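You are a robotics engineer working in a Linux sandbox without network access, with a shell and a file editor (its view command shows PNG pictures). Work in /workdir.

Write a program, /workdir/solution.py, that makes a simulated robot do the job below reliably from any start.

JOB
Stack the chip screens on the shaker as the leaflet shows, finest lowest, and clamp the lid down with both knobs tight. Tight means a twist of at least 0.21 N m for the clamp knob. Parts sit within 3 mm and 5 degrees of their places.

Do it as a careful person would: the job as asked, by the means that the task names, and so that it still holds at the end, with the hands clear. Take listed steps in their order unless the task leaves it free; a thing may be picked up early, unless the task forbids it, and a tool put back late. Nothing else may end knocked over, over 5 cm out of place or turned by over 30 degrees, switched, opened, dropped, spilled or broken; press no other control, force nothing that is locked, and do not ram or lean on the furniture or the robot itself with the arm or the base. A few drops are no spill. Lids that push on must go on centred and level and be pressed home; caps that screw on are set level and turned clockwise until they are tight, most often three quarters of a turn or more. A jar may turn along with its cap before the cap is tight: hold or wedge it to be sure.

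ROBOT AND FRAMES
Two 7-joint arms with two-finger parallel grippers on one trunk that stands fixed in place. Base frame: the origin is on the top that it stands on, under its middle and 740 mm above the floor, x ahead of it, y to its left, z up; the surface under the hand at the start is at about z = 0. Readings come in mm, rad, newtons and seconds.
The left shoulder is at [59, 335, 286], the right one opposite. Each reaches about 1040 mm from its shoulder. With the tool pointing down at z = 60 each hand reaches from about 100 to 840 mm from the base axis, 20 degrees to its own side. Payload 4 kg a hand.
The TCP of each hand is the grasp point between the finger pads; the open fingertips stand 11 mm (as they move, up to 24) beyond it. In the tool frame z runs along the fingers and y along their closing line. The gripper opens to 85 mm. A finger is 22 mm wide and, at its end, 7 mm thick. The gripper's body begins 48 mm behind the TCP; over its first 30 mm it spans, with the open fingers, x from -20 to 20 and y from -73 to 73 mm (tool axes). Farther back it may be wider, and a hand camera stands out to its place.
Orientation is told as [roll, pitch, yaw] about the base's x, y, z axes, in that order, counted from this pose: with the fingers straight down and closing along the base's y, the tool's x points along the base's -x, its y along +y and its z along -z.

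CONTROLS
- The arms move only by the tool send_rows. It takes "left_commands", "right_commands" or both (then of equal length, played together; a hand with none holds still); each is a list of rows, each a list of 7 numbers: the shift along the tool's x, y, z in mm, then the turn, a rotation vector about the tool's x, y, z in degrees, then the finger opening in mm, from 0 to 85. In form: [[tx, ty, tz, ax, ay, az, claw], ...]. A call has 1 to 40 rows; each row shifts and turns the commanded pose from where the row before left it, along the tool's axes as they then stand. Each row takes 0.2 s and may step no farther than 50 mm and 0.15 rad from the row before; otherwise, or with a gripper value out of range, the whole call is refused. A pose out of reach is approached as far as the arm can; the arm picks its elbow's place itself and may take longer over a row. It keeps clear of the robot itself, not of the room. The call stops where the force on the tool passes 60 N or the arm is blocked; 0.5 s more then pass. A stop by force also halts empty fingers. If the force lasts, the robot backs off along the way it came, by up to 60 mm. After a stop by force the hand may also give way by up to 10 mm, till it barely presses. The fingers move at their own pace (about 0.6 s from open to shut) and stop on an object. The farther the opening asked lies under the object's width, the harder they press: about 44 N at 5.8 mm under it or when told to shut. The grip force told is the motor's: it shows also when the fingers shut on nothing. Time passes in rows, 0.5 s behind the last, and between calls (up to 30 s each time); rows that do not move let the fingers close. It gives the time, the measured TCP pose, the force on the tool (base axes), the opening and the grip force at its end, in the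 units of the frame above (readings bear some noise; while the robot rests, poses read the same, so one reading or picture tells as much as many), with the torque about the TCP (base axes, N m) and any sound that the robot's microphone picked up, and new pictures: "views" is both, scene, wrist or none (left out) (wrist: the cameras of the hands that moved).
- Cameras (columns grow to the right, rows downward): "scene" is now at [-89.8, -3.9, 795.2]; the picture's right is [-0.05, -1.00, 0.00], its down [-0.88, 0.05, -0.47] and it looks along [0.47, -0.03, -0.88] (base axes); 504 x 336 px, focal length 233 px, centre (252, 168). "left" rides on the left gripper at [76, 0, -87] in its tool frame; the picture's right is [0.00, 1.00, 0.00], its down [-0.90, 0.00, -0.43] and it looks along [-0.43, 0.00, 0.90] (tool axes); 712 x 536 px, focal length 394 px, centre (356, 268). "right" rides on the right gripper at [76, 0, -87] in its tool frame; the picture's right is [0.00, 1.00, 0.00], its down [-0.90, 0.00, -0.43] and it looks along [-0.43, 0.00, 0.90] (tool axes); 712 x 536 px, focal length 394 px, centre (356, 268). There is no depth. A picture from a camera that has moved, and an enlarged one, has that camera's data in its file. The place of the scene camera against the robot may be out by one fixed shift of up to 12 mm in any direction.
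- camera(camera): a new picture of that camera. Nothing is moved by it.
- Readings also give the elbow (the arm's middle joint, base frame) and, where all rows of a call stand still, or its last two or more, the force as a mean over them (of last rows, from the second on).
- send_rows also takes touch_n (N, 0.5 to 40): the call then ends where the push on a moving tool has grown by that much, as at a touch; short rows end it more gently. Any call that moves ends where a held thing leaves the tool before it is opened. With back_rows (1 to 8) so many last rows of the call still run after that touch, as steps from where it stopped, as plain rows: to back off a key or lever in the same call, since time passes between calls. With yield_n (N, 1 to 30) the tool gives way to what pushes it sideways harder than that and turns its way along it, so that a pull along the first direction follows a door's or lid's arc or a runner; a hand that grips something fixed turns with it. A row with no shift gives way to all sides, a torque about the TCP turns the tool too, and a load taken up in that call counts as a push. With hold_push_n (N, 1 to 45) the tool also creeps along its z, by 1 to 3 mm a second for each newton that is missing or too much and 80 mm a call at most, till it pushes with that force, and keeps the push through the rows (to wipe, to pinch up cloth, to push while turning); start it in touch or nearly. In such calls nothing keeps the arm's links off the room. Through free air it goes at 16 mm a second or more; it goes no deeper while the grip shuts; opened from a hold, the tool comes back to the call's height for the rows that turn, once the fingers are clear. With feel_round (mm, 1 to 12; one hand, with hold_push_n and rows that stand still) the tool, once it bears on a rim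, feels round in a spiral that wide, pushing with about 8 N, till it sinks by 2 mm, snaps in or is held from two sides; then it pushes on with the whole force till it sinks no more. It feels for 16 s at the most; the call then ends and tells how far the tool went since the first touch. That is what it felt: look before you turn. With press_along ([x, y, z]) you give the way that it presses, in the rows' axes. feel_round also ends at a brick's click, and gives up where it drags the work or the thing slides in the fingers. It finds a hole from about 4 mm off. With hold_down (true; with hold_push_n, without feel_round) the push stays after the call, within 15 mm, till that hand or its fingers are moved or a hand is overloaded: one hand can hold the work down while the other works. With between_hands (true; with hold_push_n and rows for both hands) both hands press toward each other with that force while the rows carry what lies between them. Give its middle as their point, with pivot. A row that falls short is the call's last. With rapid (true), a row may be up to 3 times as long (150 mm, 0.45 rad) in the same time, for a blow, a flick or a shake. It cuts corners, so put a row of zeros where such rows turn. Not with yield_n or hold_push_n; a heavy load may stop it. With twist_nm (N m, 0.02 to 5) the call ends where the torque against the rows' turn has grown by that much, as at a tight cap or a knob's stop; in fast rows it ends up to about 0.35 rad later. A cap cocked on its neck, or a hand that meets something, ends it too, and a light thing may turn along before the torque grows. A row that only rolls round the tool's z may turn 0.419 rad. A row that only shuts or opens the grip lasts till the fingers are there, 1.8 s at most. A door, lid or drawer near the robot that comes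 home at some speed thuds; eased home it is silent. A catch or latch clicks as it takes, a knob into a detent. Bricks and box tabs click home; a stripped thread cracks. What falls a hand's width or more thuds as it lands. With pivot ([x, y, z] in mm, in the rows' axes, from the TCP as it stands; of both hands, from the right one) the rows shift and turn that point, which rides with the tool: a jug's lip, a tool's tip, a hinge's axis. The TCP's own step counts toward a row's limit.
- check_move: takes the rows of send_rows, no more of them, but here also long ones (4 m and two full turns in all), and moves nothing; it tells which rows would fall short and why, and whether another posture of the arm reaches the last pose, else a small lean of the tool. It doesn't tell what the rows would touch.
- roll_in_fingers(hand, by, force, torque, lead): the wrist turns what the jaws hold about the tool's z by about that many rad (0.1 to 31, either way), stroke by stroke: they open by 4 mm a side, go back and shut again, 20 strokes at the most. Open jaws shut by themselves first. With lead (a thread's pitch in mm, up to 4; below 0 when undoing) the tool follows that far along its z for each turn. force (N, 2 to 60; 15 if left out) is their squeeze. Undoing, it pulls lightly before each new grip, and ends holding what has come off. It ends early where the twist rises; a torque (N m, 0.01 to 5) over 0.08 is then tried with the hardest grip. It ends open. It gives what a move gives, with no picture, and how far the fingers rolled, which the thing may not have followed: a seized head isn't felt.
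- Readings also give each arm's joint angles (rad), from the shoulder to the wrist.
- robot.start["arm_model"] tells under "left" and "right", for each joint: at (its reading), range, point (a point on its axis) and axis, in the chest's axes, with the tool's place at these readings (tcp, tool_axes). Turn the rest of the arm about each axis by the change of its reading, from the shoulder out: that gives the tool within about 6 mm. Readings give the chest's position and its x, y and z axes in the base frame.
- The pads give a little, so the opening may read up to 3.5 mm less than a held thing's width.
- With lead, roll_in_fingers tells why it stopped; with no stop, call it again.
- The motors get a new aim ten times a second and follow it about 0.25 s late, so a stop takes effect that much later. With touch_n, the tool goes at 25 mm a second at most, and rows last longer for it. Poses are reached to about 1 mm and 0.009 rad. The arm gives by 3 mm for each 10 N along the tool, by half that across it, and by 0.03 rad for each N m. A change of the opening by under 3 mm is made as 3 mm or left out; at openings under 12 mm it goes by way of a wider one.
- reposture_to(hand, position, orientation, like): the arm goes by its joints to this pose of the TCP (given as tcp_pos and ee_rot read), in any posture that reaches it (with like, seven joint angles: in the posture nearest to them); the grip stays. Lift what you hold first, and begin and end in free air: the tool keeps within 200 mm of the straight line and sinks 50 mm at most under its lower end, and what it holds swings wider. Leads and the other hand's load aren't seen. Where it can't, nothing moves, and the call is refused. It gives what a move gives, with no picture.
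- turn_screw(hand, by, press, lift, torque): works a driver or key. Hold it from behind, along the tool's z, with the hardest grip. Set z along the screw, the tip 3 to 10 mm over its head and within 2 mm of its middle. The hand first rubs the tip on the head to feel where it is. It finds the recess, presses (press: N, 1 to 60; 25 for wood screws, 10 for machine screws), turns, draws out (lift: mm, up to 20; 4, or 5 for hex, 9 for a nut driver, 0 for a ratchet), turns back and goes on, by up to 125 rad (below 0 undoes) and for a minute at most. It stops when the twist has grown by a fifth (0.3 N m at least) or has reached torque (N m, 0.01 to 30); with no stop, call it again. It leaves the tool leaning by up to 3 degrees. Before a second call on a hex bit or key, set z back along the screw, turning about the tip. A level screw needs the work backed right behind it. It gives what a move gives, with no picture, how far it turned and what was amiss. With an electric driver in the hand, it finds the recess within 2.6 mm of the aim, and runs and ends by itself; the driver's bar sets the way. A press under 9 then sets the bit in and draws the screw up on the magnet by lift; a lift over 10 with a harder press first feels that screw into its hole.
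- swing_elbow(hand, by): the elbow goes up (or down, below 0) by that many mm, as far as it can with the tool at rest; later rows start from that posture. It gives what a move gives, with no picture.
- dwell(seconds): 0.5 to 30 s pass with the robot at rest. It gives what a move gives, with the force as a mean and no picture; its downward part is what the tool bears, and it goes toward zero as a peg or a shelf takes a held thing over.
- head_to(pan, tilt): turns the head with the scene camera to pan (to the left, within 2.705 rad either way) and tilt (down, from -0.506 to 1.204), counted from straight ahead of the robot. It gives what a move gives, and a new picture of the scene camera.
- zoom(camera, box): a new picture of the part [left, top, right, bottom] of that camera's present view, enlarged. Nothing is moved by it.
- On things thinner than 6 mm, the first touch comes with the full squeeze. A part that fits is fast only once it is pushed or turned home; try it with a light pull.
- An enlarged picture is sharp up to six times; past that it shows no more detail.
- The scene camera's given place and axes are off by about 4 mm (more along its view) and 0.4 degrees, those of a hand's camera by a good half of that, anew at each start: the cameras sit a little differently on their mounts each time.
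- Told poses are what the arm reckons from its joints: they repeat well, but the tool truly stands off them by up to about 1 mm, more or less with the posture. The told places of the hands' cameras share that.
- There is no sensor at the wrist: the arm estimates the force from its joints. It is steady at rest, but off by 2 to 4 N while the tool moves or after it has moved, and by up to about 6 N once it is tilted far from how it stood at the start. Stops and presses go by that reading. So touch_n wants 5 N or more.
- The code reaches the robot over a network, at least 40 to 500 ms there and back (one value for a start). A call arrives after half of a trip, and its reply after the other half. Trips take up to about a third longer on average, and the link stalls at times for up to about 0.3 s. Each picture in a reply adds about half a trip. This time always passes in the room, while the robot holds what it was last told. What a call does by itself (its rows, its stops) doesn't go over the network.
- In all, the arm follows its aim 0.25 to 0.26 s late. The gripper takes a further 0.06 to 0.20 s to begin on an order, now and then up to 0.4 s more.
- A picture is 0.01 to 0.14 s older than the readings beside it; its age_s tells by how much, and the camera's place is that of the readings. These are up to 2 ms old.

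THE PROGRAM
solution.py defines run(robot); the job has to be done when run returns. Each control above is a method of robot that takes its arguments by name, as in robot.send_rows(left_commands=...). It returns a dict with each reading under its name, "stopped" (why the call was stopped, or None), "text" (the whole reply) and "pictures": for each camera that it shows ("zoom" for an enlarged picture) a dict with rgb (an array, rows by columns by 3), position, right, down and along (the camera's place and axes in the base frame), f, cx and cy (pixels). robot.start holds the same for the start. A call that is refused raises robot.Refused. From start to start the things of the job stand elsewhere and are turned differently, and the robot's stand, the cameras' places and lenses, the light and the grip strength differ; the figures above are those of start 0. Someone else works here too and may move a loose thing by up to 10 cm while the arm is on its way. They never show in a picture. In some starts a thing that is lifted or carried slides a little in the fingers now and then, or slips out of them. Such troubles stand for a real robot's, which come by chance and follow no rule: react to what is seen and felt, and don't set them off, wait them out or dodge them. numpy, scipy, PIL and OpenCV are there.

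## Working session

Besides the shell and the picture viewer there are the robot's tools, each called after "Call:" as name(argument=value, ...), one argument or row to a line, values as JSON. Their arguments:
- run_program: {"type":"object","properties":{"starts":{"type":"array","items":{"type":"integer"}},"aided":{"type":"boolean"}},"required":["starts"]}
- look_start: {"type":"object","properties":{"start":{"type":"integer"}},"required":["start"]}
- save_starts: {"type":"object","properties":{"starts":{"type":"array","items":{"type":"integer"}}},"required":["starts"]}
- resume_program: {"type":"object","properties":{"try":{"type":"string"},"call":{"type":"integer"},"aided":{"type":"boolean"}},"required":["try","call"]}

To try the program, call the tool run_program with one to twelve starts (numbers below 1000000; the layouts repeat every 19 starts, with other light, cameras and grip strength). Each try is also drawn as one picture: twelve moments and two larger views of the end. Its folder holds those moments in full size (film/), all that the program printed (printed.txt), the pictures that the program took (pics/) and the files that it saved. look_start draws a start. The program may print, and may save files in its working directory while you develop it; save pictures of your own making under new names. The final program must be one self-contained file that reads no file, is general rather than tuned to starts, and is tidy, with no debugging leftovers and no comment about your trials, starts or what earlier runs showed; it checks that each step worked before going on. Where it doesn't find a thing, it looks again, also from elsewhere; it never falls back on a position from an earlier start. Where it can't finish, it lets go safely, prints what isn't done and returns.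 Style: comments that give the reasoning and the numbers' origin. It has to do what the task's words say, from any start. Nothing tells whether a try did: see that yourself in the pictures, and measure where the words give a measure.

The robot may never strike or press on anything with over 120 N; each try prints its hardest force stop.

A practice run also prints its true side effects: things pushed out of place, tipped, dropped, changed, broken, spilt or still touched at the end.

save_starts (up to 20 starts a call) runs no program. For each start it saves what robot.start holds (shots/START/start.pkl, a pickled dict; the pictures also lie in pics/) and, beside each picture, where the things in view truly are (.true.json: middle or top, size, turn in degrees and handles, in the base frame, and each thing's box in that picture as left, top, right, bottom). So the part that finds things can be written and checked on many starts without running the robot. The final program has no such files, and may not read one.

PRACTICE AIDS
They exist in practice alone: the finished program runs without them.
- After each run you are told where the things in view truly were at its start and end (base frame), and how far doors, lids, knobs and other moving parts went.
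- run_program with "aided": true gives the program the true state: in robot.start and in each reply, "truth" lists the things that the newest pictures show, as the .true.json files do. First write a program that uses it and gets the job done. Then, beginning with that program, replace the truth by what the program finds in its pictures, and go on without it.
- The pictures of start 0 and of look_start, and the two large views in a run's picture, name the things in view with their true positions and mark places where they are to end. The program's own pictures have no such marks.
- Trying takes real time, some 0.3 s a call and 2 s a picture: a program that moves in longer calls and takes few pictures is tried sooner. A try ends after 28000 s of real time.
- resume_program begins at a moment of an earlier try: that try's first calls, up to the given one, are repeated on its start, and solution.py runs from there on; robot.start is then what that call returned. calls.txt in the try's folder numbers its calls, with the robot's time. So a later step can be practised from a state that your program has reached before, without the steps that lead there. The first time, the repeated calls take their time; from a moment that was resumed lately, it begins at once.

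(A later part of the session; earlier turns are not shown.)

```bash
cd /workdir; cat src/6_job.py
```

```text
# ---------------------------------------------------------------- the job

ASKED = 0.21    # N m: the twist that the job calls tight
TIGHT = 0.35    # that and twice the 0.07 N m by which a mean of three readings is uncertain
PEAK = 1.8      # fingers that slip over a knob's corners twist it by so many times their mean
STROKE = math.radians(150)   # 2.5 flats: a knob that has followed looks different afterwards
EMPTY = 1.2     # fingers that read less than this hold nothing
# The holes leave some 0.7 mm round the rods, so a part that catches is tried on a 1 mm grid.
ASIDES = [(0, 0), (0, 0), *circle(1, 0, 6)[[0, 3, 1, 4, 2, 5], :2], *circle(1.9, 0, 12)[:, :2]]


def in_place(kind, where, place):
    """Whether a part sits in its place, with a margin to the 3 mm and 5 degrees allowed."""
    rise = where[2, 3] - place[2, 3]
    turn = wrapped(heading(where) - heading(place), math.pi if kind is BAR else TURN)
    # A knob that is only set on its rod stands up to 11 mm high, and may lean a little.
    return (apart(where, place) < 2.5 and -4 < rise < (11 if kind is KNOB else 4)
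            and tilt(where) < (0.12 if kind.count > 1 else 0.06)
            and (abs(turn) < 0.06 or not (kind.labelled or kind is BAR)))


class Job:
    def __init__(self, robot):
        self.robot, self.world = robot, World()
        self.left, self.right = self.hands = Hand(robot, "left"), Hand(robot, "right")
        self.planner = Planner(self.world, *self.hands)
        self.fitted = []    # the things in their places, in the order of PLACES
        self.setbacks = 0

    def place(self, kind):
        """The next free place for a part of this kind."""
        y, z = next((y, z) for other, y, z in PLACES[len(self.fitted):] if other is kind)
        return self.world.shaker.pose @ pose((0, y, z))

    def places(self, kind):
        """That place (rank, pose) in each yaw that will do."""
        yaws = (0,) if kind.labelled else (0, 180) if kind is BAR else range(0, 360, 30)
        return [(0, self.place(kind) @ pose(yaw=math.radians(yaw))) for yaw in yaws]

    # ---- moving an empty hand

    def other(self, hand):
        return self.left if hand is self.right else self.right

    def travel(self, hand, goal, opening=85):
        """Take an empty hand to a pose, after putting the other to rest."""
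        other, planner = self.other(hand), self.planner
        if goal is not hand.rest and mismatch(other.now, other.rest)[0] > 20:
            self.travel(other, other.rest)
        like = planner.posture(hand, goal)
        if like is None:
            raise Setback(f"the {hand.side} hand cannot reach there")
        spheres = np.vstack([bulk(opening), gripper_spheres(hand.opening)])
        hand.opening = float(opening)
        path = planner.empty_route(hand, hand.joints, hand.now, goal, spheres, like)
        if path is None:
            # Straight moves would wind the arm up, so it goes by its joints, over everything.
            stage, joints = planner.staging(hand, goal, like[2])
            path = planner.empty_route(hand, joints, stage, goal, spheres)
            if path is None:
                raise Setback(f"no way for the {hand.side} hand")
            hand.move(planner.way_up(hand, spheres)[1:])
            if hand.now[2, 3] < TRAVEL_LEVELS[-1] + 10:
                raise Setback(f"the {hand.side} hand cannot rise")
            hand.reposture(stage, joints)
        hand.go(*path[1:])

    def withdraw(self, hand):
        """Back the fingers out along themselves, then lift them."""
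        hand.move([backed(hand.now, 30), raised(backed(hand.now, 30), 60)], 20)

    # ---- looking

    def picture(self, hand, data=None):
        picture = Picture(data or self.robot.camera(camera=hand.side)["pictures"][hand.side], hand.lens)
        hand.lens.tint = picture.tint
        fingers = placed_spheres(hand.now, gripper_spheres(hand.width) + (0, 0, 0, 2))
        picture.hide(np.vstack([fingers, self.other(hand).spheres()]))
        return picture

    def look(self, hand, data=None):
        picture = self.picture(hand, data)
        self.world.take_in(picture)
        picture.classes.clear()
        return picture

    def can_view(self, hand, view, room):
        """With the wrist and the elbow well inside their ranges, so that the arm gets away again."""
        joints = self.planner.posture(hand, view)
        return (joints is not None and abs(joints[6]) < 2.7 and joints[3] > 0.6
                and self.planner.gap(hand, hand.spheres(joints)) > room)

    def look_from(self, views):
        """Take a picture from the first of these tool poses that a hand gets to, in three tries each."""
        for hand in (self.right, self.left):
            for view in itertools.islice((view for view in views if self.can_view(hand, view, 20)), 3):
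                try:
                    self.travel(hand, view)
                except Setback as setback:
                    print(f"Another view is needed: {setback}")
                    continue
                return self.look(hand)
        return None

    def look_at(self, point, heights, yaw):
        """Look down on a point from one of these heights over it, as near as can be toward a yaw."""
        turns = np.radians((0, 45, -45, 90, -90, 135, -135, 180))
        return self.look_from([tool_pose(np.add(point, (0, 0, height)), yaw + turn) @ pose((short * height, 0, 0))
                               for height in heights for short in (0.1, 0.4) for turn in turns])

    def sweep(self, thing):
        """Points, heights and yaws to look from: where a thing last was, then all over from four sides."""
        if thing.last is not None:
            for height, yaw in ((260, 0), (320, QUARTER), (320, -QUARTER)):
                yield (*thing.last[:2, 3], 0), height, yaw
        for yaw, height, xs in ((-QUARTER, 380, [330]), (QUARTER, 380, [330]),
                                (0, 320, [170, 480]), (math.pi, 320, [170, 480])):
            world, done = self.world, []
            # The table's known stretch grows with each picture; its least known part comes first.
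            while points := [(x, y, 0) for x in xs for y in np.arange(world.right + 130, world.left - 120, 20)
                             if all(math.dist((x, y, 0), other) > 240 for other in done)]:
                done.append(min(points, key=lambda point: world.seen_share(point)
                                + abs(point[1] - self.right.now[1, 3]) / 4000))
                yield done[-1], height, yaw

    def search(self, thing):
        """Look for a thing that lies flat; failing that, follow up patches of its colour."""
        hints = []
        for point, height, yaw in self.sweep(thing):
            picture = self.look_at(point, [height], yaw)
            if thing.pose is not None:
                if thing.upset:
                    self.locate(thing, thing.pose)
                return
            if picture and thing.kind in KINDS:
                hints += self.world.hints(thing, picture)
        # It may have rolled away, or lie on something.  What several pictures agree on comes first.
        hints = sorted(hints, key=lambda hint: -sum(apart(hint, other) < 30 for other in hints))
        hints = [hint for k, hint in enumerate(hints) if all(apart(hint, other) > 100 for other in hints[:k])]
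        for hint in hints[:5]:
            if self.locate(thing, hint):
                return

    def locate(self, thing, near):
        """Look for an upset part from three sides, first from afar, then from close by."""
        point, found = np.append(near[:2, 3], max(near[2, 3] - 130, 0)), False
        for heights in ((260, 330), (130, 200, 270)):
            pictures = [self.look_at(point, heights, yaw) for yaw in (-TURN / 3, 0, TURN / 3)]
            pictures = [picture for picture in pictures if picture is not None]
            if len(pictures) < 2 or not self.world.locate(thing, pictures, self.place(thing.kind)):
                break
            point, found = thing.pose[:3, 3], True
            print("   located", thing.kind.name, thing.pose[:3, 3].round(1), "tilt", round(math.degrees(tilt(thing.pose)), 1), "yaw", round(math.degrees(heading(thing.pose))), len(pictures))  # DEBUG
        return found and thing.pose is not None

    def find(self, thing):
        """Make sure that a thing's pose is known."""
        if thing.upset:
            self.locate(thing, thing.last if thing.pose is None else thing.pose)
        if thing.pose is None:
            self.search(thing)
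        if thing.pose is None:
            raise GiveUp(f"the {thing.kind.name} is nowhere to be seen")
        thing.upset = False

    def find_label(self, thing):
        """Look at a screen from above for its wires, then from aslant at the sides not yet seen."""
        for height, yaw in ((170, 0), (130, QUARTER), (220, -QUARTER)):
            if thing.pose is not None and not thing.squared:
                self.look_at(thing.pose[:3, 3], [height, height + 130], yaw)
        cameras = []
        while thing.pose is not None and thing.squared and not thing.label_known and len(cameras) < 6:
            unseen = [thing.pose @ pose(yaw=quarter * QUARTER) for quarter in np.flatnonzero(thing.votes == 0)]
            views, level = [], pose(thing.pose[:3, 3], heading(thing.pose))
            for bearing, (back, height), aside in itertools.product(
                    np.arange(16) * TURN / 16, ((200, 210), (250, 300), (150, 210), (290, 400)), (0, 0.4, -0.4)):
                camera = carried(level @ pose(yaw=bearing), (-back, 0, height))
                view = tool_pose(camera, heading(level) + bearing + aside) @ pose(-CAMERA)
                # With a lens a tenth shorter than the hand's, to be on the safe side.
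                gain = sum(shows_label(side, camera, 350) for side in unseen)
                if gain and all(math.dist(camera, other) > 90 for other in cameras):
                    views.append((3 * gain - abs(aside) - mismatch(view, self.right.now)[1] / 2, view))
            picture = self.look_from([view for _, view in sorted(views, key=lambda view: -view[0])])
            if picture is None:
                return
            cameras.append(picture.frame[:3, 3])

    def calibrate(self):
        """Circle over the shaker with the right camera; from two sides it is right over a rod."""
        hand, world, pictures = self.right, self.world, []
        for height, yaw, back in ((300, -90, 0), (450, -45, 0), (300, 0, 0), (300, 90, 0), (300, 180, 0),
                                  (150, 0, 120)):
            view = (world.shaker.pose @ tool_pose((0, 0, height), math.radians(yaw))
                    @ pose((back + ROD_Y - CAMERA[0], 0, 0)))
            if self.can_view(hand, view, 10):
                self.travel(hand, view)
                pictures.append(self.look(hand))
        if len(pictures) < 3:
            raise Setback("too few views of the shaker")
        lens, shaker, misfit = calibrate(pictures, world.shaker.pose)
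        print("calibrated", lens.mount[:3, 3].round(2), (1000 * rotation_vector(lens.mount)).round(1), round(lens.zoom, 4), shaker[:2, 3].round(2), round(heading(shaker), 4), round(misfit, 2), len(pictures))  # DEBUG
        world.shaker.pose = shaker
        if misfit > 0.8:
            raise Setback("the shaker's pictures do not agree")
        lens.tint, hand.lens = hand.lens.tint, lens
        # All that was measured so far is to give way to what the better camera sees.
        for thing in world.things:
            thing.scale = 0.0
        world.leaflet_score = 0.0
        for picture in pictures:
            world.take_in(picture)
        return True

    # ---- handling a part

    @staticmethod
    def check_hold(hand):
        """The pads give, so the opening may read up to 3.5 mm less than the part's width."""
        thing = hand.load
        thing.pose = hand.now @ hand.grip
        if hand.width < EMPTY or abs(hand.width - thing.kind.grasp.width) > 4.5:
            raise Setback(f"the grip on the {thing.kind.name} reads {hand.width} mm")

    def can_bring(self, thing, plan):
        """Check a plan from the posture that the arm has come to, or else from the planned one."""
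        hand = plan.hand
        path = self.planner.whole_route(thing, plan, hand.joints)
        joints = self.planner.posture(hand, hand.now)
        if path is None and joints is not None and np.abs(joints - hand.joints).max() < 1.2:
            hand.reposture(hand.now, joints)
            path = self.planner.whole_route(thing, plan, hand.joints)
        return path is not None and hand.can_follow(path)

    def approach(self, thing, plan):
        """Bring the open fingers round a part.  Someone may move it, so it is looked at twice."""
        hand, name = plan.hand, thing.kind.name
        self.travel(hand, backed(plan.start @ plan.grasp, HOVER), thing.kind.grasp.opening)
        for back in (HOVER, 45):
            if back < HOVER:
                hand.go(backed(thing.pose @ plan.grasp, back))
            self.look(hand)
            if back == HOVER and not thing.in_sight:
                thing.lose()
            if thing.pose is None or not alike(thing.pose, plan.start, 15, 0.25):
                raise Setback(f"the {name} is not where it was")
            tool = thing.pose @ plan.grasp
            if self.planner.room(hand, [hand.now, tool], bulk(hand.opening), thing) < 2:
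                raise Setback(f"something is in the way of the {name}")
            if back == HOVER and not self.can_bring(thing, plan):
                raise Setback(f"the {hand.side} arm cannot take the {name} that way")
        hand.settle(backed(tool, 20))
        if hand.lower(tool, 4, 8) > 3:
            thing.upset = True
            raise Setback(f"the fingers met something at the {name}")

    def pick(self, thing, plan):
        hand = plan.hand
        try:
            self.approach(thing, plan)
        except Setback:
            if thing.pose is not None and apart(thing.pose, plan.start) < 15:
                self.planner.barred.append(plan.start @ plan.grasp)
            raise
        hand.load, hand.depth, thing.state = thing, None, "held"
        hand.grip = hand.taken = inverse(hand.now) @ thing.pose
        hand.set_opening(0)
        self.measure_grip(hand)
        hand.go(raised(hand.now, CARRY_LEVELS[0]), pace=15)
        self.measure_grip(hand)

    def measure_grip(self, hand):
        """Fit the held part's pose in the fingers: as it was, slid along them, or swung between the pads.

        A picture tells depth to 3 mm only, but a change of depth to 0.5 mm.  So the first
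        one is taken before the part is lifted, and later ones are compared with it.
        """
        self.check_hold(hand)
        thing, picture, pads = hand.load, self.picture(hand), hand.now @ pose((0, 0, 17))

        def fitted(start, slide, swing):
            freedom = (3 + slide / 2, 3, slide, 0.003 + swing / 10, 0.003 + swing, 0.05)
            return fit_outline([picture], thing.kind, start, freedom, pads, 12 if swing else 5)
< truncated lines 285-300 >
...      turn = mesh_turn(picture, fit.pose) if thing.kind.labelled else None
            thing.pose = fit.pose @ pose(yaw=turn or 0)
        hand.grip = inverse(hand.now) @ thing.pose

    def carry(self, hand, goal):
        path = self.planner.carry_route(hand, hand.joints, hand.now, hand.load, hand.grip, goal)
        if path is None or not hand.can_follow(path[1:]):
            raise Setback(f"no way to carry the {hand.load.kind.name}")
        hand.go(*path[1:], pace=30)

    def set_down(self, hand, goal):
        """Lower the held part to its goal until it touches.  Gives how far above the goal that was."""
        thing, name, on_table = hand.load, hand.load.kind.name, goal[2, 3] < DECK / 2
        # What catches stays 8 mm or more too high.  A knob meets its thread some 7 mm early.
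        play = 8 if on_table else 11 if thing.kind is KNOB else 4
        headroom = self.planner.headroom(goal)
        hand.settle(raised(goal @ inverse(hand.grip), headroom))
        height = 12 if on_table else headroom - 7
        for aside in ASIDES[:2] if on_table else ASIDES:
            self.measure_grip(hand)
            tool = shifted(goal @ inverse(hand.grip), (*aside, 0))
            # On the table it does no harm if the fingertips touch first.
            room = self.planner.room(hand, [hand.now, raised(tool, 6 * on_table)], bulk(hand.width), thing)
            # A knob is to be turned about the tool's axis.
            moved = inverse(hand.taken) @ hand.grip
            if room < 0 or (thing.kind is KNOB and not on_table and (apart(moved, pose()) > 3.5 or tilt(moved) > 0.06)):
                raise Setback(f"the {name} has moved too far in the fingers")
            hand.settle(raised(tool, height))
            early = hand.lower(raised(tool, -5), 1.5, 6) - 5
            print("   set down", name, np.round(aside, 1), round(early, 1), (hand.now[:2, 3] - tool[:2, 3]).round(1), hand.force)  # DEBUG
            self.check_hold(hand)
            if early < play:
                return early
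            height = early + 4
            hand.go(raised(hand.now, 9))
        thing.bad_spots.append(goal)
        raise Setback(f"the {name} does not go down")

    def let_go(self, hand, state):
        thing, hand.load = hand.load, None
        thing.state, thing.scale = state, 0.0
        hand.set_opening(thing.kind.grasp.opening)
        self.withdraw(hand)

    def put_down(self, hand):
        """Get rid of a part that cannot go on to its goal: on a free spot, or else right here."""
        thing, hand.grip = hand.load, hand.taken
        thing.pose = hand.now @ hand.grip
        try:
            if hand.width > EMPTY:
                hand.move([raised(hand.now, self.planner.headroom(thing.pose))], 10)
            path = self.planner.way_down(hand) if hand.width > EMPTY else None
            if path:
                hand.move(path[1:], 30)
            if hand.width > EMPTY:
                hand.move([raised(hand.now, -(hand.now @ hand.grip)[2, 3] - 3)], 3, touch_n=6)
        finally:
            thing.pose = hand.now @ hand.grip
            thing.lose(upset=True)
            self.let_go(hand, "loose")

    def inspect(self, thing, goal, aside=4.0):
        """A fitted part's pose as the right hand sees it from where it stands, or None."""
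        picture = self.picture(self.right)
        fit = best_fit([picture], thing.kind, goal, (aside, aside, 6, 0.03, 0.03, 0 if thing.kind.round else 0.3),
                       reach=5)
        turn = mesh_turn(picture, fit.pose) if thing.kind.labelled else None
        print("   inspect", thing.kind.name, (fit.pose[:3, 3] - goal[:3, 3]).round(1), np.degrees(rotation_vector(fit.pose @ pose(yaw=turn or 0) @ inverse(goal))).round(1), "s%.2f v%.2f e%.2f" % (fit.support, fit.in_view, fit.error))  # DEBUG
        return fit.pose @ pose(yaw=turn or 0) if fit.support > 0.45 else None

    # ---- stacking

    def put_aside(self, thing):
        """Put a part where the right hand can take it from above.  Gives whether a hand could."""
        thing.bad_spots.append(thing.pose)
        plan = self.planner.relay(thing, self.places(thing.kind))
        if plan is None:
            return False
        print("   relay", thing.kind.name, plan.hand.side, round(math.pi - tilt(plan.grasp), 2), thing.pose[:2, 3].round(), plan.goal[:2, 3].round())  # DEBUG
        self.pick(thing, plan)
        self.carry(plan.hand, plan.goal)
        self.set_down(plan.hand, plan.goal)
        thing.pose = plan.goal
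        self.let_go(plan.hand, "loose")
        self.look(plan.hand)
        return True

    def clear_corners(self):
        """Move out a part that the stack would shut in.  Gives True when there is none to move."""
        for thing in self.world.things[1:]:
            self.find(thing)
            if self.planner.shut_in_later(thing) and self.put_aside(thing):
                return False
        return True

    def bring(self, thing, plan):
        """Take a part to its place and see that it sits there."""
        hand, name = plan.hand, thing.kind.name
        self.pick(thing, plan)
        self.carry(hand, plan.goal)
        early = self.set_down(hand, plan.goal)
        if early < -4 and self.fitted:
            self.fitted.pop().lose(upset=True)
            raise Setback(f"there is nothing under the {name}")
        if thing.kind is KNOB:
            hand.load, thing.pose = None, raised(plan.goal, early)
            self.run_down(thing)
            return
        thing.pose = plan.goal
        self.let_go(hand, "placed")
        seen = self.inspect(thing, plan.goal)
        if seen is None or not in_place(thing.kind, seen, plan.goal):
            thing.lose(upset=True)
            raise Setback(f"the {name} does not seem to sit right")

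    def fit(self):
        """Fill the next place.  Gives False if a part was only brought nearer."""
        kind = PLACES[len(self.fitted)][0]
        place = self.place(kind)
        # Of two alike, one that has gone astray comes first: it may lie in the other's way.
        thing = min(self.world.loose(kind),
                    key=lambda thing: -1 if thing.pose is None or thing.upset else apart(thing.pose, place))
        self.find(thing)
        if kind.labelled:
            self.find_label(thing)
            if thing.pose is None:
                raise Setback(f"the {kind.name} is not where it was")
        turn_known = thing.label_known or not kind.labelled
        if turn_known and in_place(kind, thing.pose, place):
            thing.pose = pose((*place[:2, 3], thing.pose[2, 3]), heading(thing.pose))
            if kind is KNOB:
                self.straddle(thing)
                self.run_down(thing)
        else:
            plan = turn_known and self.planner.transfer(self.right, thing, thing.pose, 0, self.places(kind))
            if not plan:
                # If it is hemmed in, a neighbour goes first.
                if any(map(self.put_aside, (thing, *self.world.neighbours(thing)))):
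                    return False
                # Have a closer look, and give all grasps and spots another chance.
                thing.upset, thing.bad_spots, self.planner.barred = True, [], []
                raise Setback(f"no hand can take the {kind.name}")
            print("fit", kind.name, thing.pose[:2, 3].round(1), round(math.degrees(heading(thing.pose))), thing.votes if kind.labelled else "", "tool yaw", round(math.degrees(heading(thing.pose @ plan.grasp))), round(math.degrees(heading(plan.goal @ plan.grasp))))  # DEBUG
            self.bring(thing, plan)
        thing.state = "placed"
        self.fitted.append(thing)
        return True

    # ---- the knobs

    def measure_knob(self, knob):
        """Note its yaw, and its height where that is out by more than a picture's 3 mm."""
        seen = self.inspect(knob, knob.pose, 0.5)
        if seen is not None:
            z = (seen if abs(seen[2, 3] - knob.pose[2, 3]) > 3 else knob.pose)[2, 3]
            knob.pose = pose((*knob.pose[:2, 3], z), heading(seen))
        return seen is not None

    def straddle(self, knob):
        """Put the open fingers on either side of a knob's flats, with the wrist wound back."""
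        hand = self.right

        def unwound(tool):
            joints = self.planner.posture(hand, tool)
            return math.inf if joints is None else abs(joints[6] - STROKE / 2)

        tool = min((knob.pose @ grasp for grasp in grasps(KNOB, 0)), key=unwound)
        self.travel(hand, raised(tool, 70), KNOB.grasp.opening)
        self.measure_knob(knob)
        tool = min((knob.pose @ grasp for grasp in grasps(KNOB, 0)), key=lambda other: mismatch(other, tool)[1])
        hand.settle(raised(tool, 30))
        if hand.lower(tool, 4, 8) > 3:
            raise Setback("the fingers met something at a knob")
        hand.settle(tool)

    def run_down(self, knob):
        """Spin the knob between the fingers down to 1 mm over its washer, or else off again."""
        hand, knob.state = self.right, "loose"
        for _ in range(3):
            stopped = None
            while not stopped and (turns := min((knob.pose[2, 3] - KNOB_Z - 1) / PITCH, 2)) > 0.05:
                rolled, stopped = hand.spin(turns)
                knob.pose = pose(knob.pose[:3, 3] - (0, 0, max(rolled, 0.1) * PITCH), heading(hand.now))
                print("   rolled", round(rolled, 2), stopped, knob.pose[2, 3].round(1), hand.now[:3, 3], hand.joints[6])  # DEBUG
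                hand.settle(knob.pose @ tool_pose((0, 0, KNOB.grasp.height), 0))
            hand.go(raised(hand.now, 70), pace=20)
            if not self.measure_knob(knob):
                knob.lose(upset=True)
                raise Setback("a knob does not show on its rod")
            if knob.pose[2, 3] < KNOB_Z + 3:
                return
            self.straddle(knob)
        hand.spin(-4.9)
        hand.load, knob.state = knob, "held"
        hand.grip = hand.taken = inverse(tool_pose((0, 0, KNOB.grasp.height), 0))
        hand.set_opening(0)
        raise Setback("a knob does not run down its thread")

    def stroke(self, opening, limit):
        """Turn the fingers round a knob in 15 steps, or till the twist is at a limit.  Gives the readings."""
        hand, twists = self.right, []
        hand.set_opening(opening)
        # The first step only takes up the give of the pads.
        hand.screw(STROKE / 15)
        while len(twists) < 3 or (len(twists) < 14 and np.mean(twists[-3:]) < limit):
            twists.append(hand.screw(STROKE / 15))
        hand.set_opening(KNOB.grasp.opening)
        hand.go(raised(hand.now, 70), pace=20)
        return np.array(twists)

    def tighten(self, knob, zero):
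        """One stroke in the hardest grip.  Gives the twist that the knob withstood, or None if it gave."""
        self.straddle(knob)
        before = heading(knob.pose)
        twists = self.stroke(0, zero + TIGHT) - zero
        # A weak grip slips before it gets to TIGHT; then the knob stays put.
        stayed = self.measure_knob(knob) and abs(wrapped(heading(knob.pose) - before, TURN / 6)) < 0.15
        print("   stroke", round(knob.pose[1, 3]), len(twists), "stayed" if stayed else "", round(math.degrees(wrapped(before - heading(knob.pose), TURN / 6))), "zero %.2f mean %.2f" % (zero, twists.mean()), np.round(twists[-6:], 2), knob.pose[2, 3].round(1), self.right.joints[6])  # DEBUG
        if twists[-3:].mean() >= TIGHT:
            return twists[-3:].mean()
        if stayed:
            return PEAK * twists.mean()
        knob.pose = at_height(knob.pose, max(knob.pose[2, 3] - PITCH * STROKE / TURN, KNOB_Z - 1.5))
        return None

    def clamp(self):
        """The bar rocks on the lid's boss, so the knobs take turns until each has held twice running."""
        knobs, held = self.fitted[-2:], []
        # The wrist's estimate of the twist is off by up to 0.2 N m; open fingers show by how much.
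        self.straddle(knobs[1])
        zero = self.stroke(KNOB.grasp.opening, math.inf).mean()
        # Fifteen strokes take a knob down by 8 mm, far more than is left.
        for knob in knobs * 15:
            twist = self.tighten(knob, zero)
            held = [] if twist is None else held + [twist]
            if len(held) >= 4 and np.mean(held) > ASKED:
                print(f"The knobs withstand a twist of about {np.mean(held):.2f} N m.")
                return True
            if len(held) == 8:
                break
        raise GiveUp("the knobs do not prove tight")

    # ---- the whole

    def recover(self):
        """After a setback, leave both hands empty and off what they were at."""
        for hand in self.hands:
            try:
                if hand.load:
                    self.put_down(hand)
                elif hand.now[2, 3] < TRAVEL_LEVELS[-1]:
                    if hand.opening == 0:
                        hand.set_opening(KNOB.grasp.opening)
                    self.withdraw(hand)
            except Setback as setback:
                print(f"Setback: {setback}")

    def persist(self, step):
        """Try a step until it gives a result."""
        for _ in range(14):
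            try:
                if step():
                    return
            except Setback as setback:
                print(f"Setback: {setback}")
                self.recover()
                self.setbacks += 1
                if self.setbacks > 40:
                    break
        raise GiveUp("too many setbacks")

    def do(self):
        for hand in self.hands:
            self.look(hand, self.robot.start["pictures"].get(hand.side))
        self.find(self.world.shaker)
        self.persist(self.calibrate)
        # Everything is found before anything is moved, so that no move runs into what is unknown.
        for thing in (self.world.leaflet, *self.world.things):
            self.find(thing)
        print("found", [(t.kind.name, *t.pose[:2, 3].round().tolist()) for t in self.world.standing()], self.world.left, self.world.right, self.world.far)  # DEBUG
        self.planner.choose_rests()
        self.persist(self.clear_corners)
        while len(self.fitted) < len(PLACES):
            self.persist(self.fit)
        self.persist(self.clamp)

    def clear_hands(self):
        self.recover()
        for hand in self.hands:
            try:
                if mismatch(hand.now, hand.rest)[0] > 20:
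                    self.travel(hand, hand.rest)
            except Setback as setback:
                print(f"The {hand.side} hand stays where it is: {setback}")


def run(robot):
    job = Job(robot)
    try:
        job.do()
        print("Done: the screens are stacked, and the lid is clamped down with both knobs tight.")
    except GiveUp as reason:
        left = [f"fit the {kind.name}" for kind, _, _ in PLACES[len(job.fitted):]] + ["tighten the knobs"]
        print(f"Not finished, as {reason}.  Still to do: {', '.join(left)}.")
    job.clear_hands()
```

```bash
cd /workdir; cat src/3_arms.py src/4_world.py
```

```text
# ---------------------------------------------------------------- the arms

class Chain:
    """An arm's joints, and the postures that its controller puts them in."""

    def __init__(self, start, side):
        model = start["arm_model"][side]
        chest = told_pose(start["chest position"], start["chest axes"])
        self.at = np.array(model["at"])
        self.limits = np.array(model["range"]) + (0.05, -0.05)
        self.limits[3, 0] = 0.3   # a nearly straight elbow moves wildly
        self.points = carried(chest, model["point"])
        axes = np.array(model["axis"]) @ chest[:3, :3].T
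        self.axes = axes / np.linalg.norm(axes, axis=1, keepdims=True)
        self.tool = chest @ told_pose(model["tcp"], model["tool_axes"])
        self.shoulder = self.points[1]
        self.upper, self.lower = np.linalg.norm(np.diff(self.points[[1, 3, 5]], axis=0), axis=1)

    def forward(self, joints):
        """The tool's pose, and a point and a direction of each joint's axis."""
        turn, shift = np.eye(3), np.zeros(3)
        points, axes = np.empty((7, 3)), np.empty((7, 3))
        for k, angle in enumerate(joints - self.at):
            points[k], axes[k] = turn @ self.points[k] + shift, turn @ self.axes[k]
            turn = turn @ rotation(self.axes[k] * angle)
            shift = points[k] - turn @ self.points[k]
        return pose(shift, axes=turn) @ self.tool, points, axes

    def reach(self, joints, goal, moving=1.0, rounds=5):
        """The nearest joints that put the tool at the goal, or None."""
        for _ in range(rounds):
            tool, points, axes = self.forward(joints)
            # The controller weighs 300 mm like 1 rad and changes the joints least.
            miss = np.append((goal[:3, 3] - tool[:3, 3]) / 300, rotation_vector(goal @ inverse(tool)))
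            if np.abs(miss).max() < 0.002:
                return joints
            slopes = np.vstack([np.cross(axes, tool[:3, 3] - points).T / 300, axes.T]) * moving
            step = slopes.T @ np.linalg.solve(slopes @ slopes.T + 1e-5 * np.eye(6), miss)
            joints = joints + step / max(1, np.abs(step).max() / 0.5)
        return None

    def allowed(self, joints):
        return joints is not None and np.all((joints > self.limits[:, 0]) & (joints < self.limits[:, 1]))

    def upright(self, goal, swivel=0.0):
        """The joints for a pose with the elbow up and the third joint at swivel, or None."""
        wrist = carried(goal, (0, 0, -WRIST)) - self.shoulder
        cosine = (wrist @ wrist - self.upper ** 2 - self.lower ** 2) / (2 * self.upper * self.lower)
        if not -0.85 < cosine < 0.97:
            return None
        bend = math.acos(cosine)
        lift = (math.atan2(math.hypot(*wrist[:2]), wrist[2])
                - math.atan2(self.lower * math.sin(bend), self.upper + self.lower * cosine))
        swing = math.atan2(wrist[1], wrist[0]) * self.axes[0, 2]
        joints = np.array([swing, lift, 0, bend, 0, math.pi - lift - bend, 0])
        tool, _, axes = self.forward(joints)
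        joints[6] = wrapped(heading(goal) - heading(tool)) * axes[6, 2]
        joints[2] = swivel
        joints = self.reach(joints, goal, moving=np.arange(7) != 2, rounds=12)
        return wrapped(joints) if joints is not None and self.allowed(wrapped(joints)) else None

    def elbow(self, joints):
        return self.forward(joints)[1][3]

    def link_spheres(self, joints):
        """The upper arm's far half and the forearm."""
        shoulder, elbow, wrist = self.forward(joints)[1][[1, 3, 5]]
        centres = np.vstack([np.linspace((shoulder + elbow) / 2, elbow, 4), np.linspace(elbow, wrist, 6)[1:]])
        return np.column_stack([centres, np.full(len(centres), 58.0)])


class Hand:
    """One arm with its gripper and its camera."""

    def __init__(self, robot, side):
        self.robot, self.side = robot, side
        self.chain = Chain(robot.start, side)
        self.lens = Lens()
        self.opening = 85.0
        self.load = None   # the thing in the fingers
        self.grip = None   # its pose in the tool's frame
        self.taken = None  # that pose when it was taken
        self.depth = None  # how far along the fingers it seemed to be in pictures
        self.rest = None   # where it waits while the other one works
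        self.note(robot.start)

    def note(self, reply):
        turn = Rotation.from_euler("xyz", reply[self.side + "_ee_rot"]).as_matrix()
        self.now = pose(reply[self.side + "_tcp_pos"], axes=turn @ TOOL_DOWN)
        self.joints = np.array(reply[self.side + "_joint angles"])
        self.width = reply[self.side + "_gripper_width"]
        self.force = np.array(reply[self.side + "_force"])  # DEBUG

    def call(self, control, **arguments):
        try:
            reply = getattr(self.robot, control)(**arguments)
        except self.robot.Refused as refusal:
            raise Setback(f"{control} was refused: {refusal}") from None
        self.note(reply)
        return reply

    def spheres(self, joints=None):
        """The arm's bulk, as it stands or with these joints."""
        joints = self.joints if joints is None else joints
        tool = self.chain.forward(joints)[0]
        return np.vstack([self.chain.link_spheres(joints), placed_spheres(tool, WRIST_SPHERES),
                          placed_spheres(tool, gripper_spheres(self.width))])

    def rows(self, poses):
        """Counted from the pose as read, so that errors of earlier moves do not add up."""
        rows = []
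        for before, after in zip([self.now, *poses], poses):
            step = inverse(before) @ after
            rows.append([*step[:3, 3].tolist(), *np.degrees(rotation_vector(step)).tolist(), self.opening])
        return rows

    def send(self, rows, **options):
        return self.call("send_rows", **{self.side + "_commands": rows}, **options)

    def move(self, path, pace=40.0, **options):
        """Go through these poses, at so many mm a row.  Gives why it stopped, if it did."""
        while True:
            poses = in_steps([self.now, *path], pace)
            now, path = poses[:39], poses[39:]
            # A still row at the end lets the arm come to rest before it is read.
            stopped = self.send(self.rows(now + now[-1:]), **options)["stopped"]
            if stopped or not path:
                return stopped

    def go(self, *path, pace=40.0):
        """A move through free air."""
        stopped = self.move(path, pace)
        if stopped:
            raise Setback(f"the {self.side} hand was stopped: {stopped}")
        distance, angle = mismatch(self.now, path[-1])
        if distance > 10 or angle > 0.08:
            raise Setback(f"the {self.side} hand fell {distance:.0f} mm short")

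    def settle(self, goal):
        """Go to a pose and take out what the arm misses it by."""
        for _ in range(4):
            distance, angle = mismatch(self.now, goal)
            if distance < 0.3 and angle < 0.004:
                return
            self.go(goal, pace=15)

    def lower(self, goal, pace, touch):
        """Go down gently.  Gives how far above the goal a touch of so many newtons ended it."""
        stopped = self.move([goal], pace, touch_n=touch)
        if stopped and "force" not in stopped:
            raise Setback(f"the {self.side} hand was stopped: {stopped}")
        return self.now[2, 3] - goal[2, 3]

    def set_opening(self, opening):
        self.opening = float(opening)
        self.send(self.rows([self.now] * 3))

    def screw(self, angle):
        """Turn clockwise along a rod's thread.  Gives the twist against that, read at rest.

        The rod holds the hand in place, so the pose is left as it is rather than corrected.
        """
        half = [0, 0, PITCH * angle / TURN / 2, 0, 0, math.degrees(angle) / 2, self.opening]
        reply = self.send([half] * 2 + [[0] * 6 + [self.opening]] * 2)
        if reply["stopped"]:
            raise Setback(f"the {self.side} hand was stopped: {reply['stopped']}")
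        return reply[self.side + "_torque"][2]

    def spin(self, turns):
        """Run a knob along its thread with a light grip.  Gives the turns made, and why it stopped."""
        reply = self.call("roll_in_fingers", hand=self.side, by=turns * TURN, force=15, torque=0.3,
                          lead=math.copysign(PITCH, turns))
        self.opening = self.width
        return reply["fingers rolled"] / TURN, reply["stopped"]

    def can_follow(self, path):
        """The robot's own verdict, which knows its bulk better than the spheres do."""
        rows = self.rows(in_steps([self.now, *path], 400, 1.0)[:40])
        return f"{self.side} hand would fall short" not in self.robot.check_move(**{self.side + "_commands": rows})

    def reposture(self, goal, joints):
        orientation = Rotation.from_matrix(goal[:3, :3] @ TOOL_DOWN).as_euler("xyz")
        stopped = self.call("reposture_to", hand=self.side, position=goal[:3, 3].tolist(),
                            orientation=orientation.tolist(), like=joints.tolist())["stopped"]
        if stopped:
            raise Setback(f"the {self.side} arm was stopped: {stopped}")


# ---------------------------------------------------------------- what stands where

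@dataclass(eq=False)
class Thing:
    kind: Kind
    pose: np.ndarray = None      # None while it is not known
    last: np.ndarray = None      # where it was before it went missing
    scale: float = 0.0           # of the picture that gave its pose, pixels to the mm
    in_sight: bool = False       # it showed in the last picture
    state: str = "loose"         # loose, held or placed
    upset: bool = False          # it may lie on something else, or any way up
    squared: bool = False        # its pose's axes run along its wires
    votes: np.ndarray = field(default_factory=lambda: np.zeros(4))   # see label_signs
    bad_spots: list = field(default_factory=list)   # poses not to put it down in again

    @property
    def askew(self):
        """Known not to lie flat on the table."""
        return self.pose is not None and (self.pose[2, 3] > 1 or tilt(self.pose) > 0.01)

    def lose(self, upset=False):
        self.upset |= upset or self.askew
        if self.pose is not None:
            self.last = self.pose
        self.pose, self.scale, self.state = None, 0.0, "loose"
        self.forget_label()

    def forget_label(self):
        self.squared, self.votes = False, np.zeros(4)

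    @property
    def label_known(self):
        """Seen on the pose's -x, or seen not to be on any of the other three sides."""
        return self.squared and (self.votes[0] > 0 or np.all(self.votes[1:] < 0))

    def read_label(self, picture):
        turn = mesh_turn(picture, self.pose)
        if turn is not None:
            if self.squared and abs(turn) > 0.15:
                self.forget_label()
            self.pose, self.squared = self.pose @ pose(yaw=turn), True
        if self.squared:
            votes = self.votes + label_signs(picture, self.kind, self.pose)
            quarter = int(votes.argmax())
            self.pose, self.votes = self.pose @ pose(yaw=quarter * QUARTER), np.roll(votes, -quarter)


def gap_to(solids, frame, spheres):
    """The least distance from any of the spheres to any of a body's solids."""
    local = carried(inverse(frame), spheres[:, :3])
    turned = np.column_stack([np.hypot(local[:, 0], local[:, 1]), local[:, 2]])
    least = math.inf
    for low, high in solids:
        points = local if len(low) == 3 else turned
        beyond = np.maximum(np.maximum(low - points, points - high), 0)
        least = min(least, np.min(np.sqrt(np.einsum("ij,ij->i", beyond, beyond)) - spheres[:, 3]))
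    return least


class World:
    """All that has been seen: the shaker, the leaflet, the parts and the table's extent."""

    def __init__(self):
        self.shaker, self.leaflet = Thing(SHAKER), Thing(LEAFLET)
        self.things = [Thing(kind) for kind in KINDS for _ in range(kind.count)]
        self.leaflet_score = 0.0
        self.table = np.zeros(MAP_SHAPE, np.uint8)   # 1 where it has been seen, bare or under a part
        # The hands start out in free air over this stretch; beyond it there may be walls.
        self.far, self.right, self.left = 560.0, -520.0, 520.0

    def loose(self, kind):
        return [thing for thing in self.things if thing.kind is kind and thing.state == "loose"]

    def standing(self):
        return [thing for thing in (self.shaker, self.leaflet, *self.things)
                if thing.pose is not None and thing.state != "held"]

    def take_in(self, picture):
        self.table |= picture.from_above(picture.colour("table") * picture.clear, 0) > 0.5
        if self.shaker.pose is None:
            self.shaker.pose = next((fit.pose for fit in detect(picture, SHAKER) if fit.in_view > 0.9), None)
        if self.shaker.pose is not None:
            self.follow_leaflet(picture)
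            self.measure_table()
        for kind in KINDS:
            for thing in self.loose(kind):
                thing.in_sight = False
                if thing.pose is not None:
                    self.follow(thing, picture)
            missing = [thing for thing in self.loose(kind) if thing.pose is None]
            for fit in detect(picture, kind) if missing else ():
                if missing and self.vacant(kind, fit.pose):
                    thing = missing.pop()
                    thing.pose, thing.scale, thing.in_sight = fit.pose, fit.scale * fit.in_view ** 2, True
        for thing in self.things:
            if thing.state == "loose" and thing.in_sight:
                cells = (carried(thing.pose, thing.kind.outline * 1.2)[:, :2] - MAP_ORIGIN) / CELL
                cv2.fillConvexPoly(self.table, cv2.convexHull(cells[:, ::-1].astype(np.int32)), 1)
                if thing.kind.labelled:
                    thing.read_label(picture)

    def follow(self, thing, picture):
        """Measure a thing anew where it should be, or find that it is gone from there."""
        outline = carried(thing.pose, thing.kind.outline)
        if picture.on(picture.clear, outline).mean() < 0.5:
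            return
        if thing.askew:   # one picture can only confirm what several gave
            fit = fit_outline([picture], thing.kind, thing.pose, (3, 3, picture.doubt, 0.02, 0.02, 0.02), reach=5)
            thing.in_sight = fit.support > 0.45
            return
        fit = fit_lying(picture, thing.kind, thing.pose)
        if believable(picture, thing.kind, fit):
            # From afar, a camera that is not calibrated may be out by 12 mm.
            thing.in_sight, moved = True, apart(fit.pose, thing.pose) > 13
            if moved:
                thing.forget_label()
            if moved or fit.scale * fit.in_view ** 2 > 0.6 * thing.scale:
                thing.pose, thing.scale = fit.pose, fit.scale * fit.in_view ** 2
            return
        inset = 1 - 2 / np.abs(thing.kind.outline).max(0).clip(6)
        within = carried(thing.pose, thing.kind.outline * (*inset[:2], 1))
        if picture.on(picture.colour("table") * picture.clear, within).mean() > 0.45:
            thing.lose()

    def locate(self, thing, pictures, place):
        """Find an upset part in pictures from several sides: on the table, a thing, or its place."""
        kind = thing.kind
        floors = (0, 20, DECK, place[2, 3] - 14, place[2, 3] + 4)
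        guesses = [guess for picture in pictures for floor in floors
                   for guess in rough_poses(picture, kind, floor, 0.25)]
        where = fit_fallen(pictures, kind, [place, *guesses], lambda guess: self.possible(thing, guess))
        if where is None:
            return False
        if where[2, 3] < 5 and tilt(where) < 0.12 / (1 + kind.radius / 30):
            where = pose((*where[:2, 3], 0), heading(where))
        thing.forget_label()
        thing.pose, thing.scale = where, 0.0
        for picture in pictures if kind.labelled else ():
            thing.read_label(picture)
        return True

    def hints(self, thing, picture):
        """Places where a part's colour shows but no known thing stands."""
        return [guess for guess in rough_poses(picture, thing.kind, 0, 0.4)
                if self.possible(thing, guess) and self.seen_share(guess[:2, 3], 120) > 0.3]

    def possible(self, thing, where):
        """A part may rest on others, but its upper half's core is not inside them, nor in the table."""
        core = thing.kind.outline * (0.7, 0.7, 0.5) + (0, 0, thing.kind.height / 2)
        spheres = placed_spheres(where, np.column_stack([core, np.full(len(core), 0.1)]))
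        return carried(where, thing.kind.outline)[:, 2].min() > -5 and self.clearance(spheres, thing) > 0

    def neighbours(self, thing):
        """The loose parts within a finger's room of one, nearest first."""
        spheres = placed_spheres(thing.pose, np.pad(thing.kind.outline, ((0, 0), (0, 1))))
        gaps = {other: gap_to(other.kind.solids, other.pose, spheres) for other in self.things
                if other is not thing and other.state == "loose" and other.pose is not None}
        return sorted((other for other in gaps if gaps[other] < 60), key=gaps.get)

    def follow_leaflet(self, picture):
        """Keep the best fit; only those that show a side edge tell where the sheet ends."""
        fits = [] if self.leaflet.pose is None else [fit_lying(picture, LEAFLET, self.leaflet.pose)]
        if self.leaflet_score < 0.35:
            fits += detect(picture, LEAFLET)
        for fit in fits:
            score = fit.support ** 2 * fit.in_view
            if score > self.leaflet_score and apart(fit.pose, self.shaker.pose) < 450:
                self.leaflet.pose, self.leaflet_score = fit.pose, score

    def measure_table(self):
        """There is no wall over table that has been seen, nor short of the easel's back."""
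        rows = slice(*(int((x - MAP_ORIGIN[0]) / CELL) for x in (150, 500)))
        seen = MAP_ORIGIN[1] + CELL * np.flatnonzero(self.table[rows].mean(0) > 0.35)
        self.right, self.left = seen.min(initial=self.right), seen.max(initial=self.left)
        if self.leaflet.pose is not None:
            self.far = self.leaflet.pose[0, 3] + EASEL_DEPTH + 10

    def vacant(self, kind, where):
        """Whether a part could lie there, clear of everything else."""
        points = np.vstack([kind.outline, kind.outline * (0.5, 0.5, 1), [(0, 0, kind.height)]])
        spheres = placed_spheres(where, np.column_stack([points, np.full(len(points), 3.5)]))
        return where[0, 3] > 0 and self.clearance(spheres) > -3

    def seen_share(self, point, radius=250):
        """How much round a point has been seen to be table."""
        cells = np.vstack([circle(r, 0)[:, :2] for r in np.linspace(0, radius, 12)]) + point[:2]
        rows, columns = ((cells - MAP_ORIGIN) / CELL).clip(0, np.array(MAP_SHAPE) - 1).astype(int).T
        return self.table[rows, columns].mean()

    def clearance(self, spheres, skip=None):
        """The least distance from the spheres to the things, the walls and the robot's stand."""
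        x, y, z, radius = spheres.T
        least = np.min([self.far - x, self.left - y, y - self.right] - radius)
        bodies = [(thing.kind.solids, thing.pose, thing.kind.radius * 1.4)
                  for thing in self.standing() if thing is not skip]
        bodies += [(STAND_SOLIDS, pose(), 100)] + [(COLUMN_SOLIDS, pose((60, y, 0)), 50) for y in (-330, 330)]
        for solids, frame, reach in bodies:
            top = frame[2, 3] + max(high[-1] for _, high in solids)
            near = (np.hypot(x - frame[0, 3], y - frame[1, 3]) < reach + radius + 40) & (z < top + radius + 40)
            if near.any():
                least = min(least, gap_to(solids, frame, spheres[near]))
        return least
```

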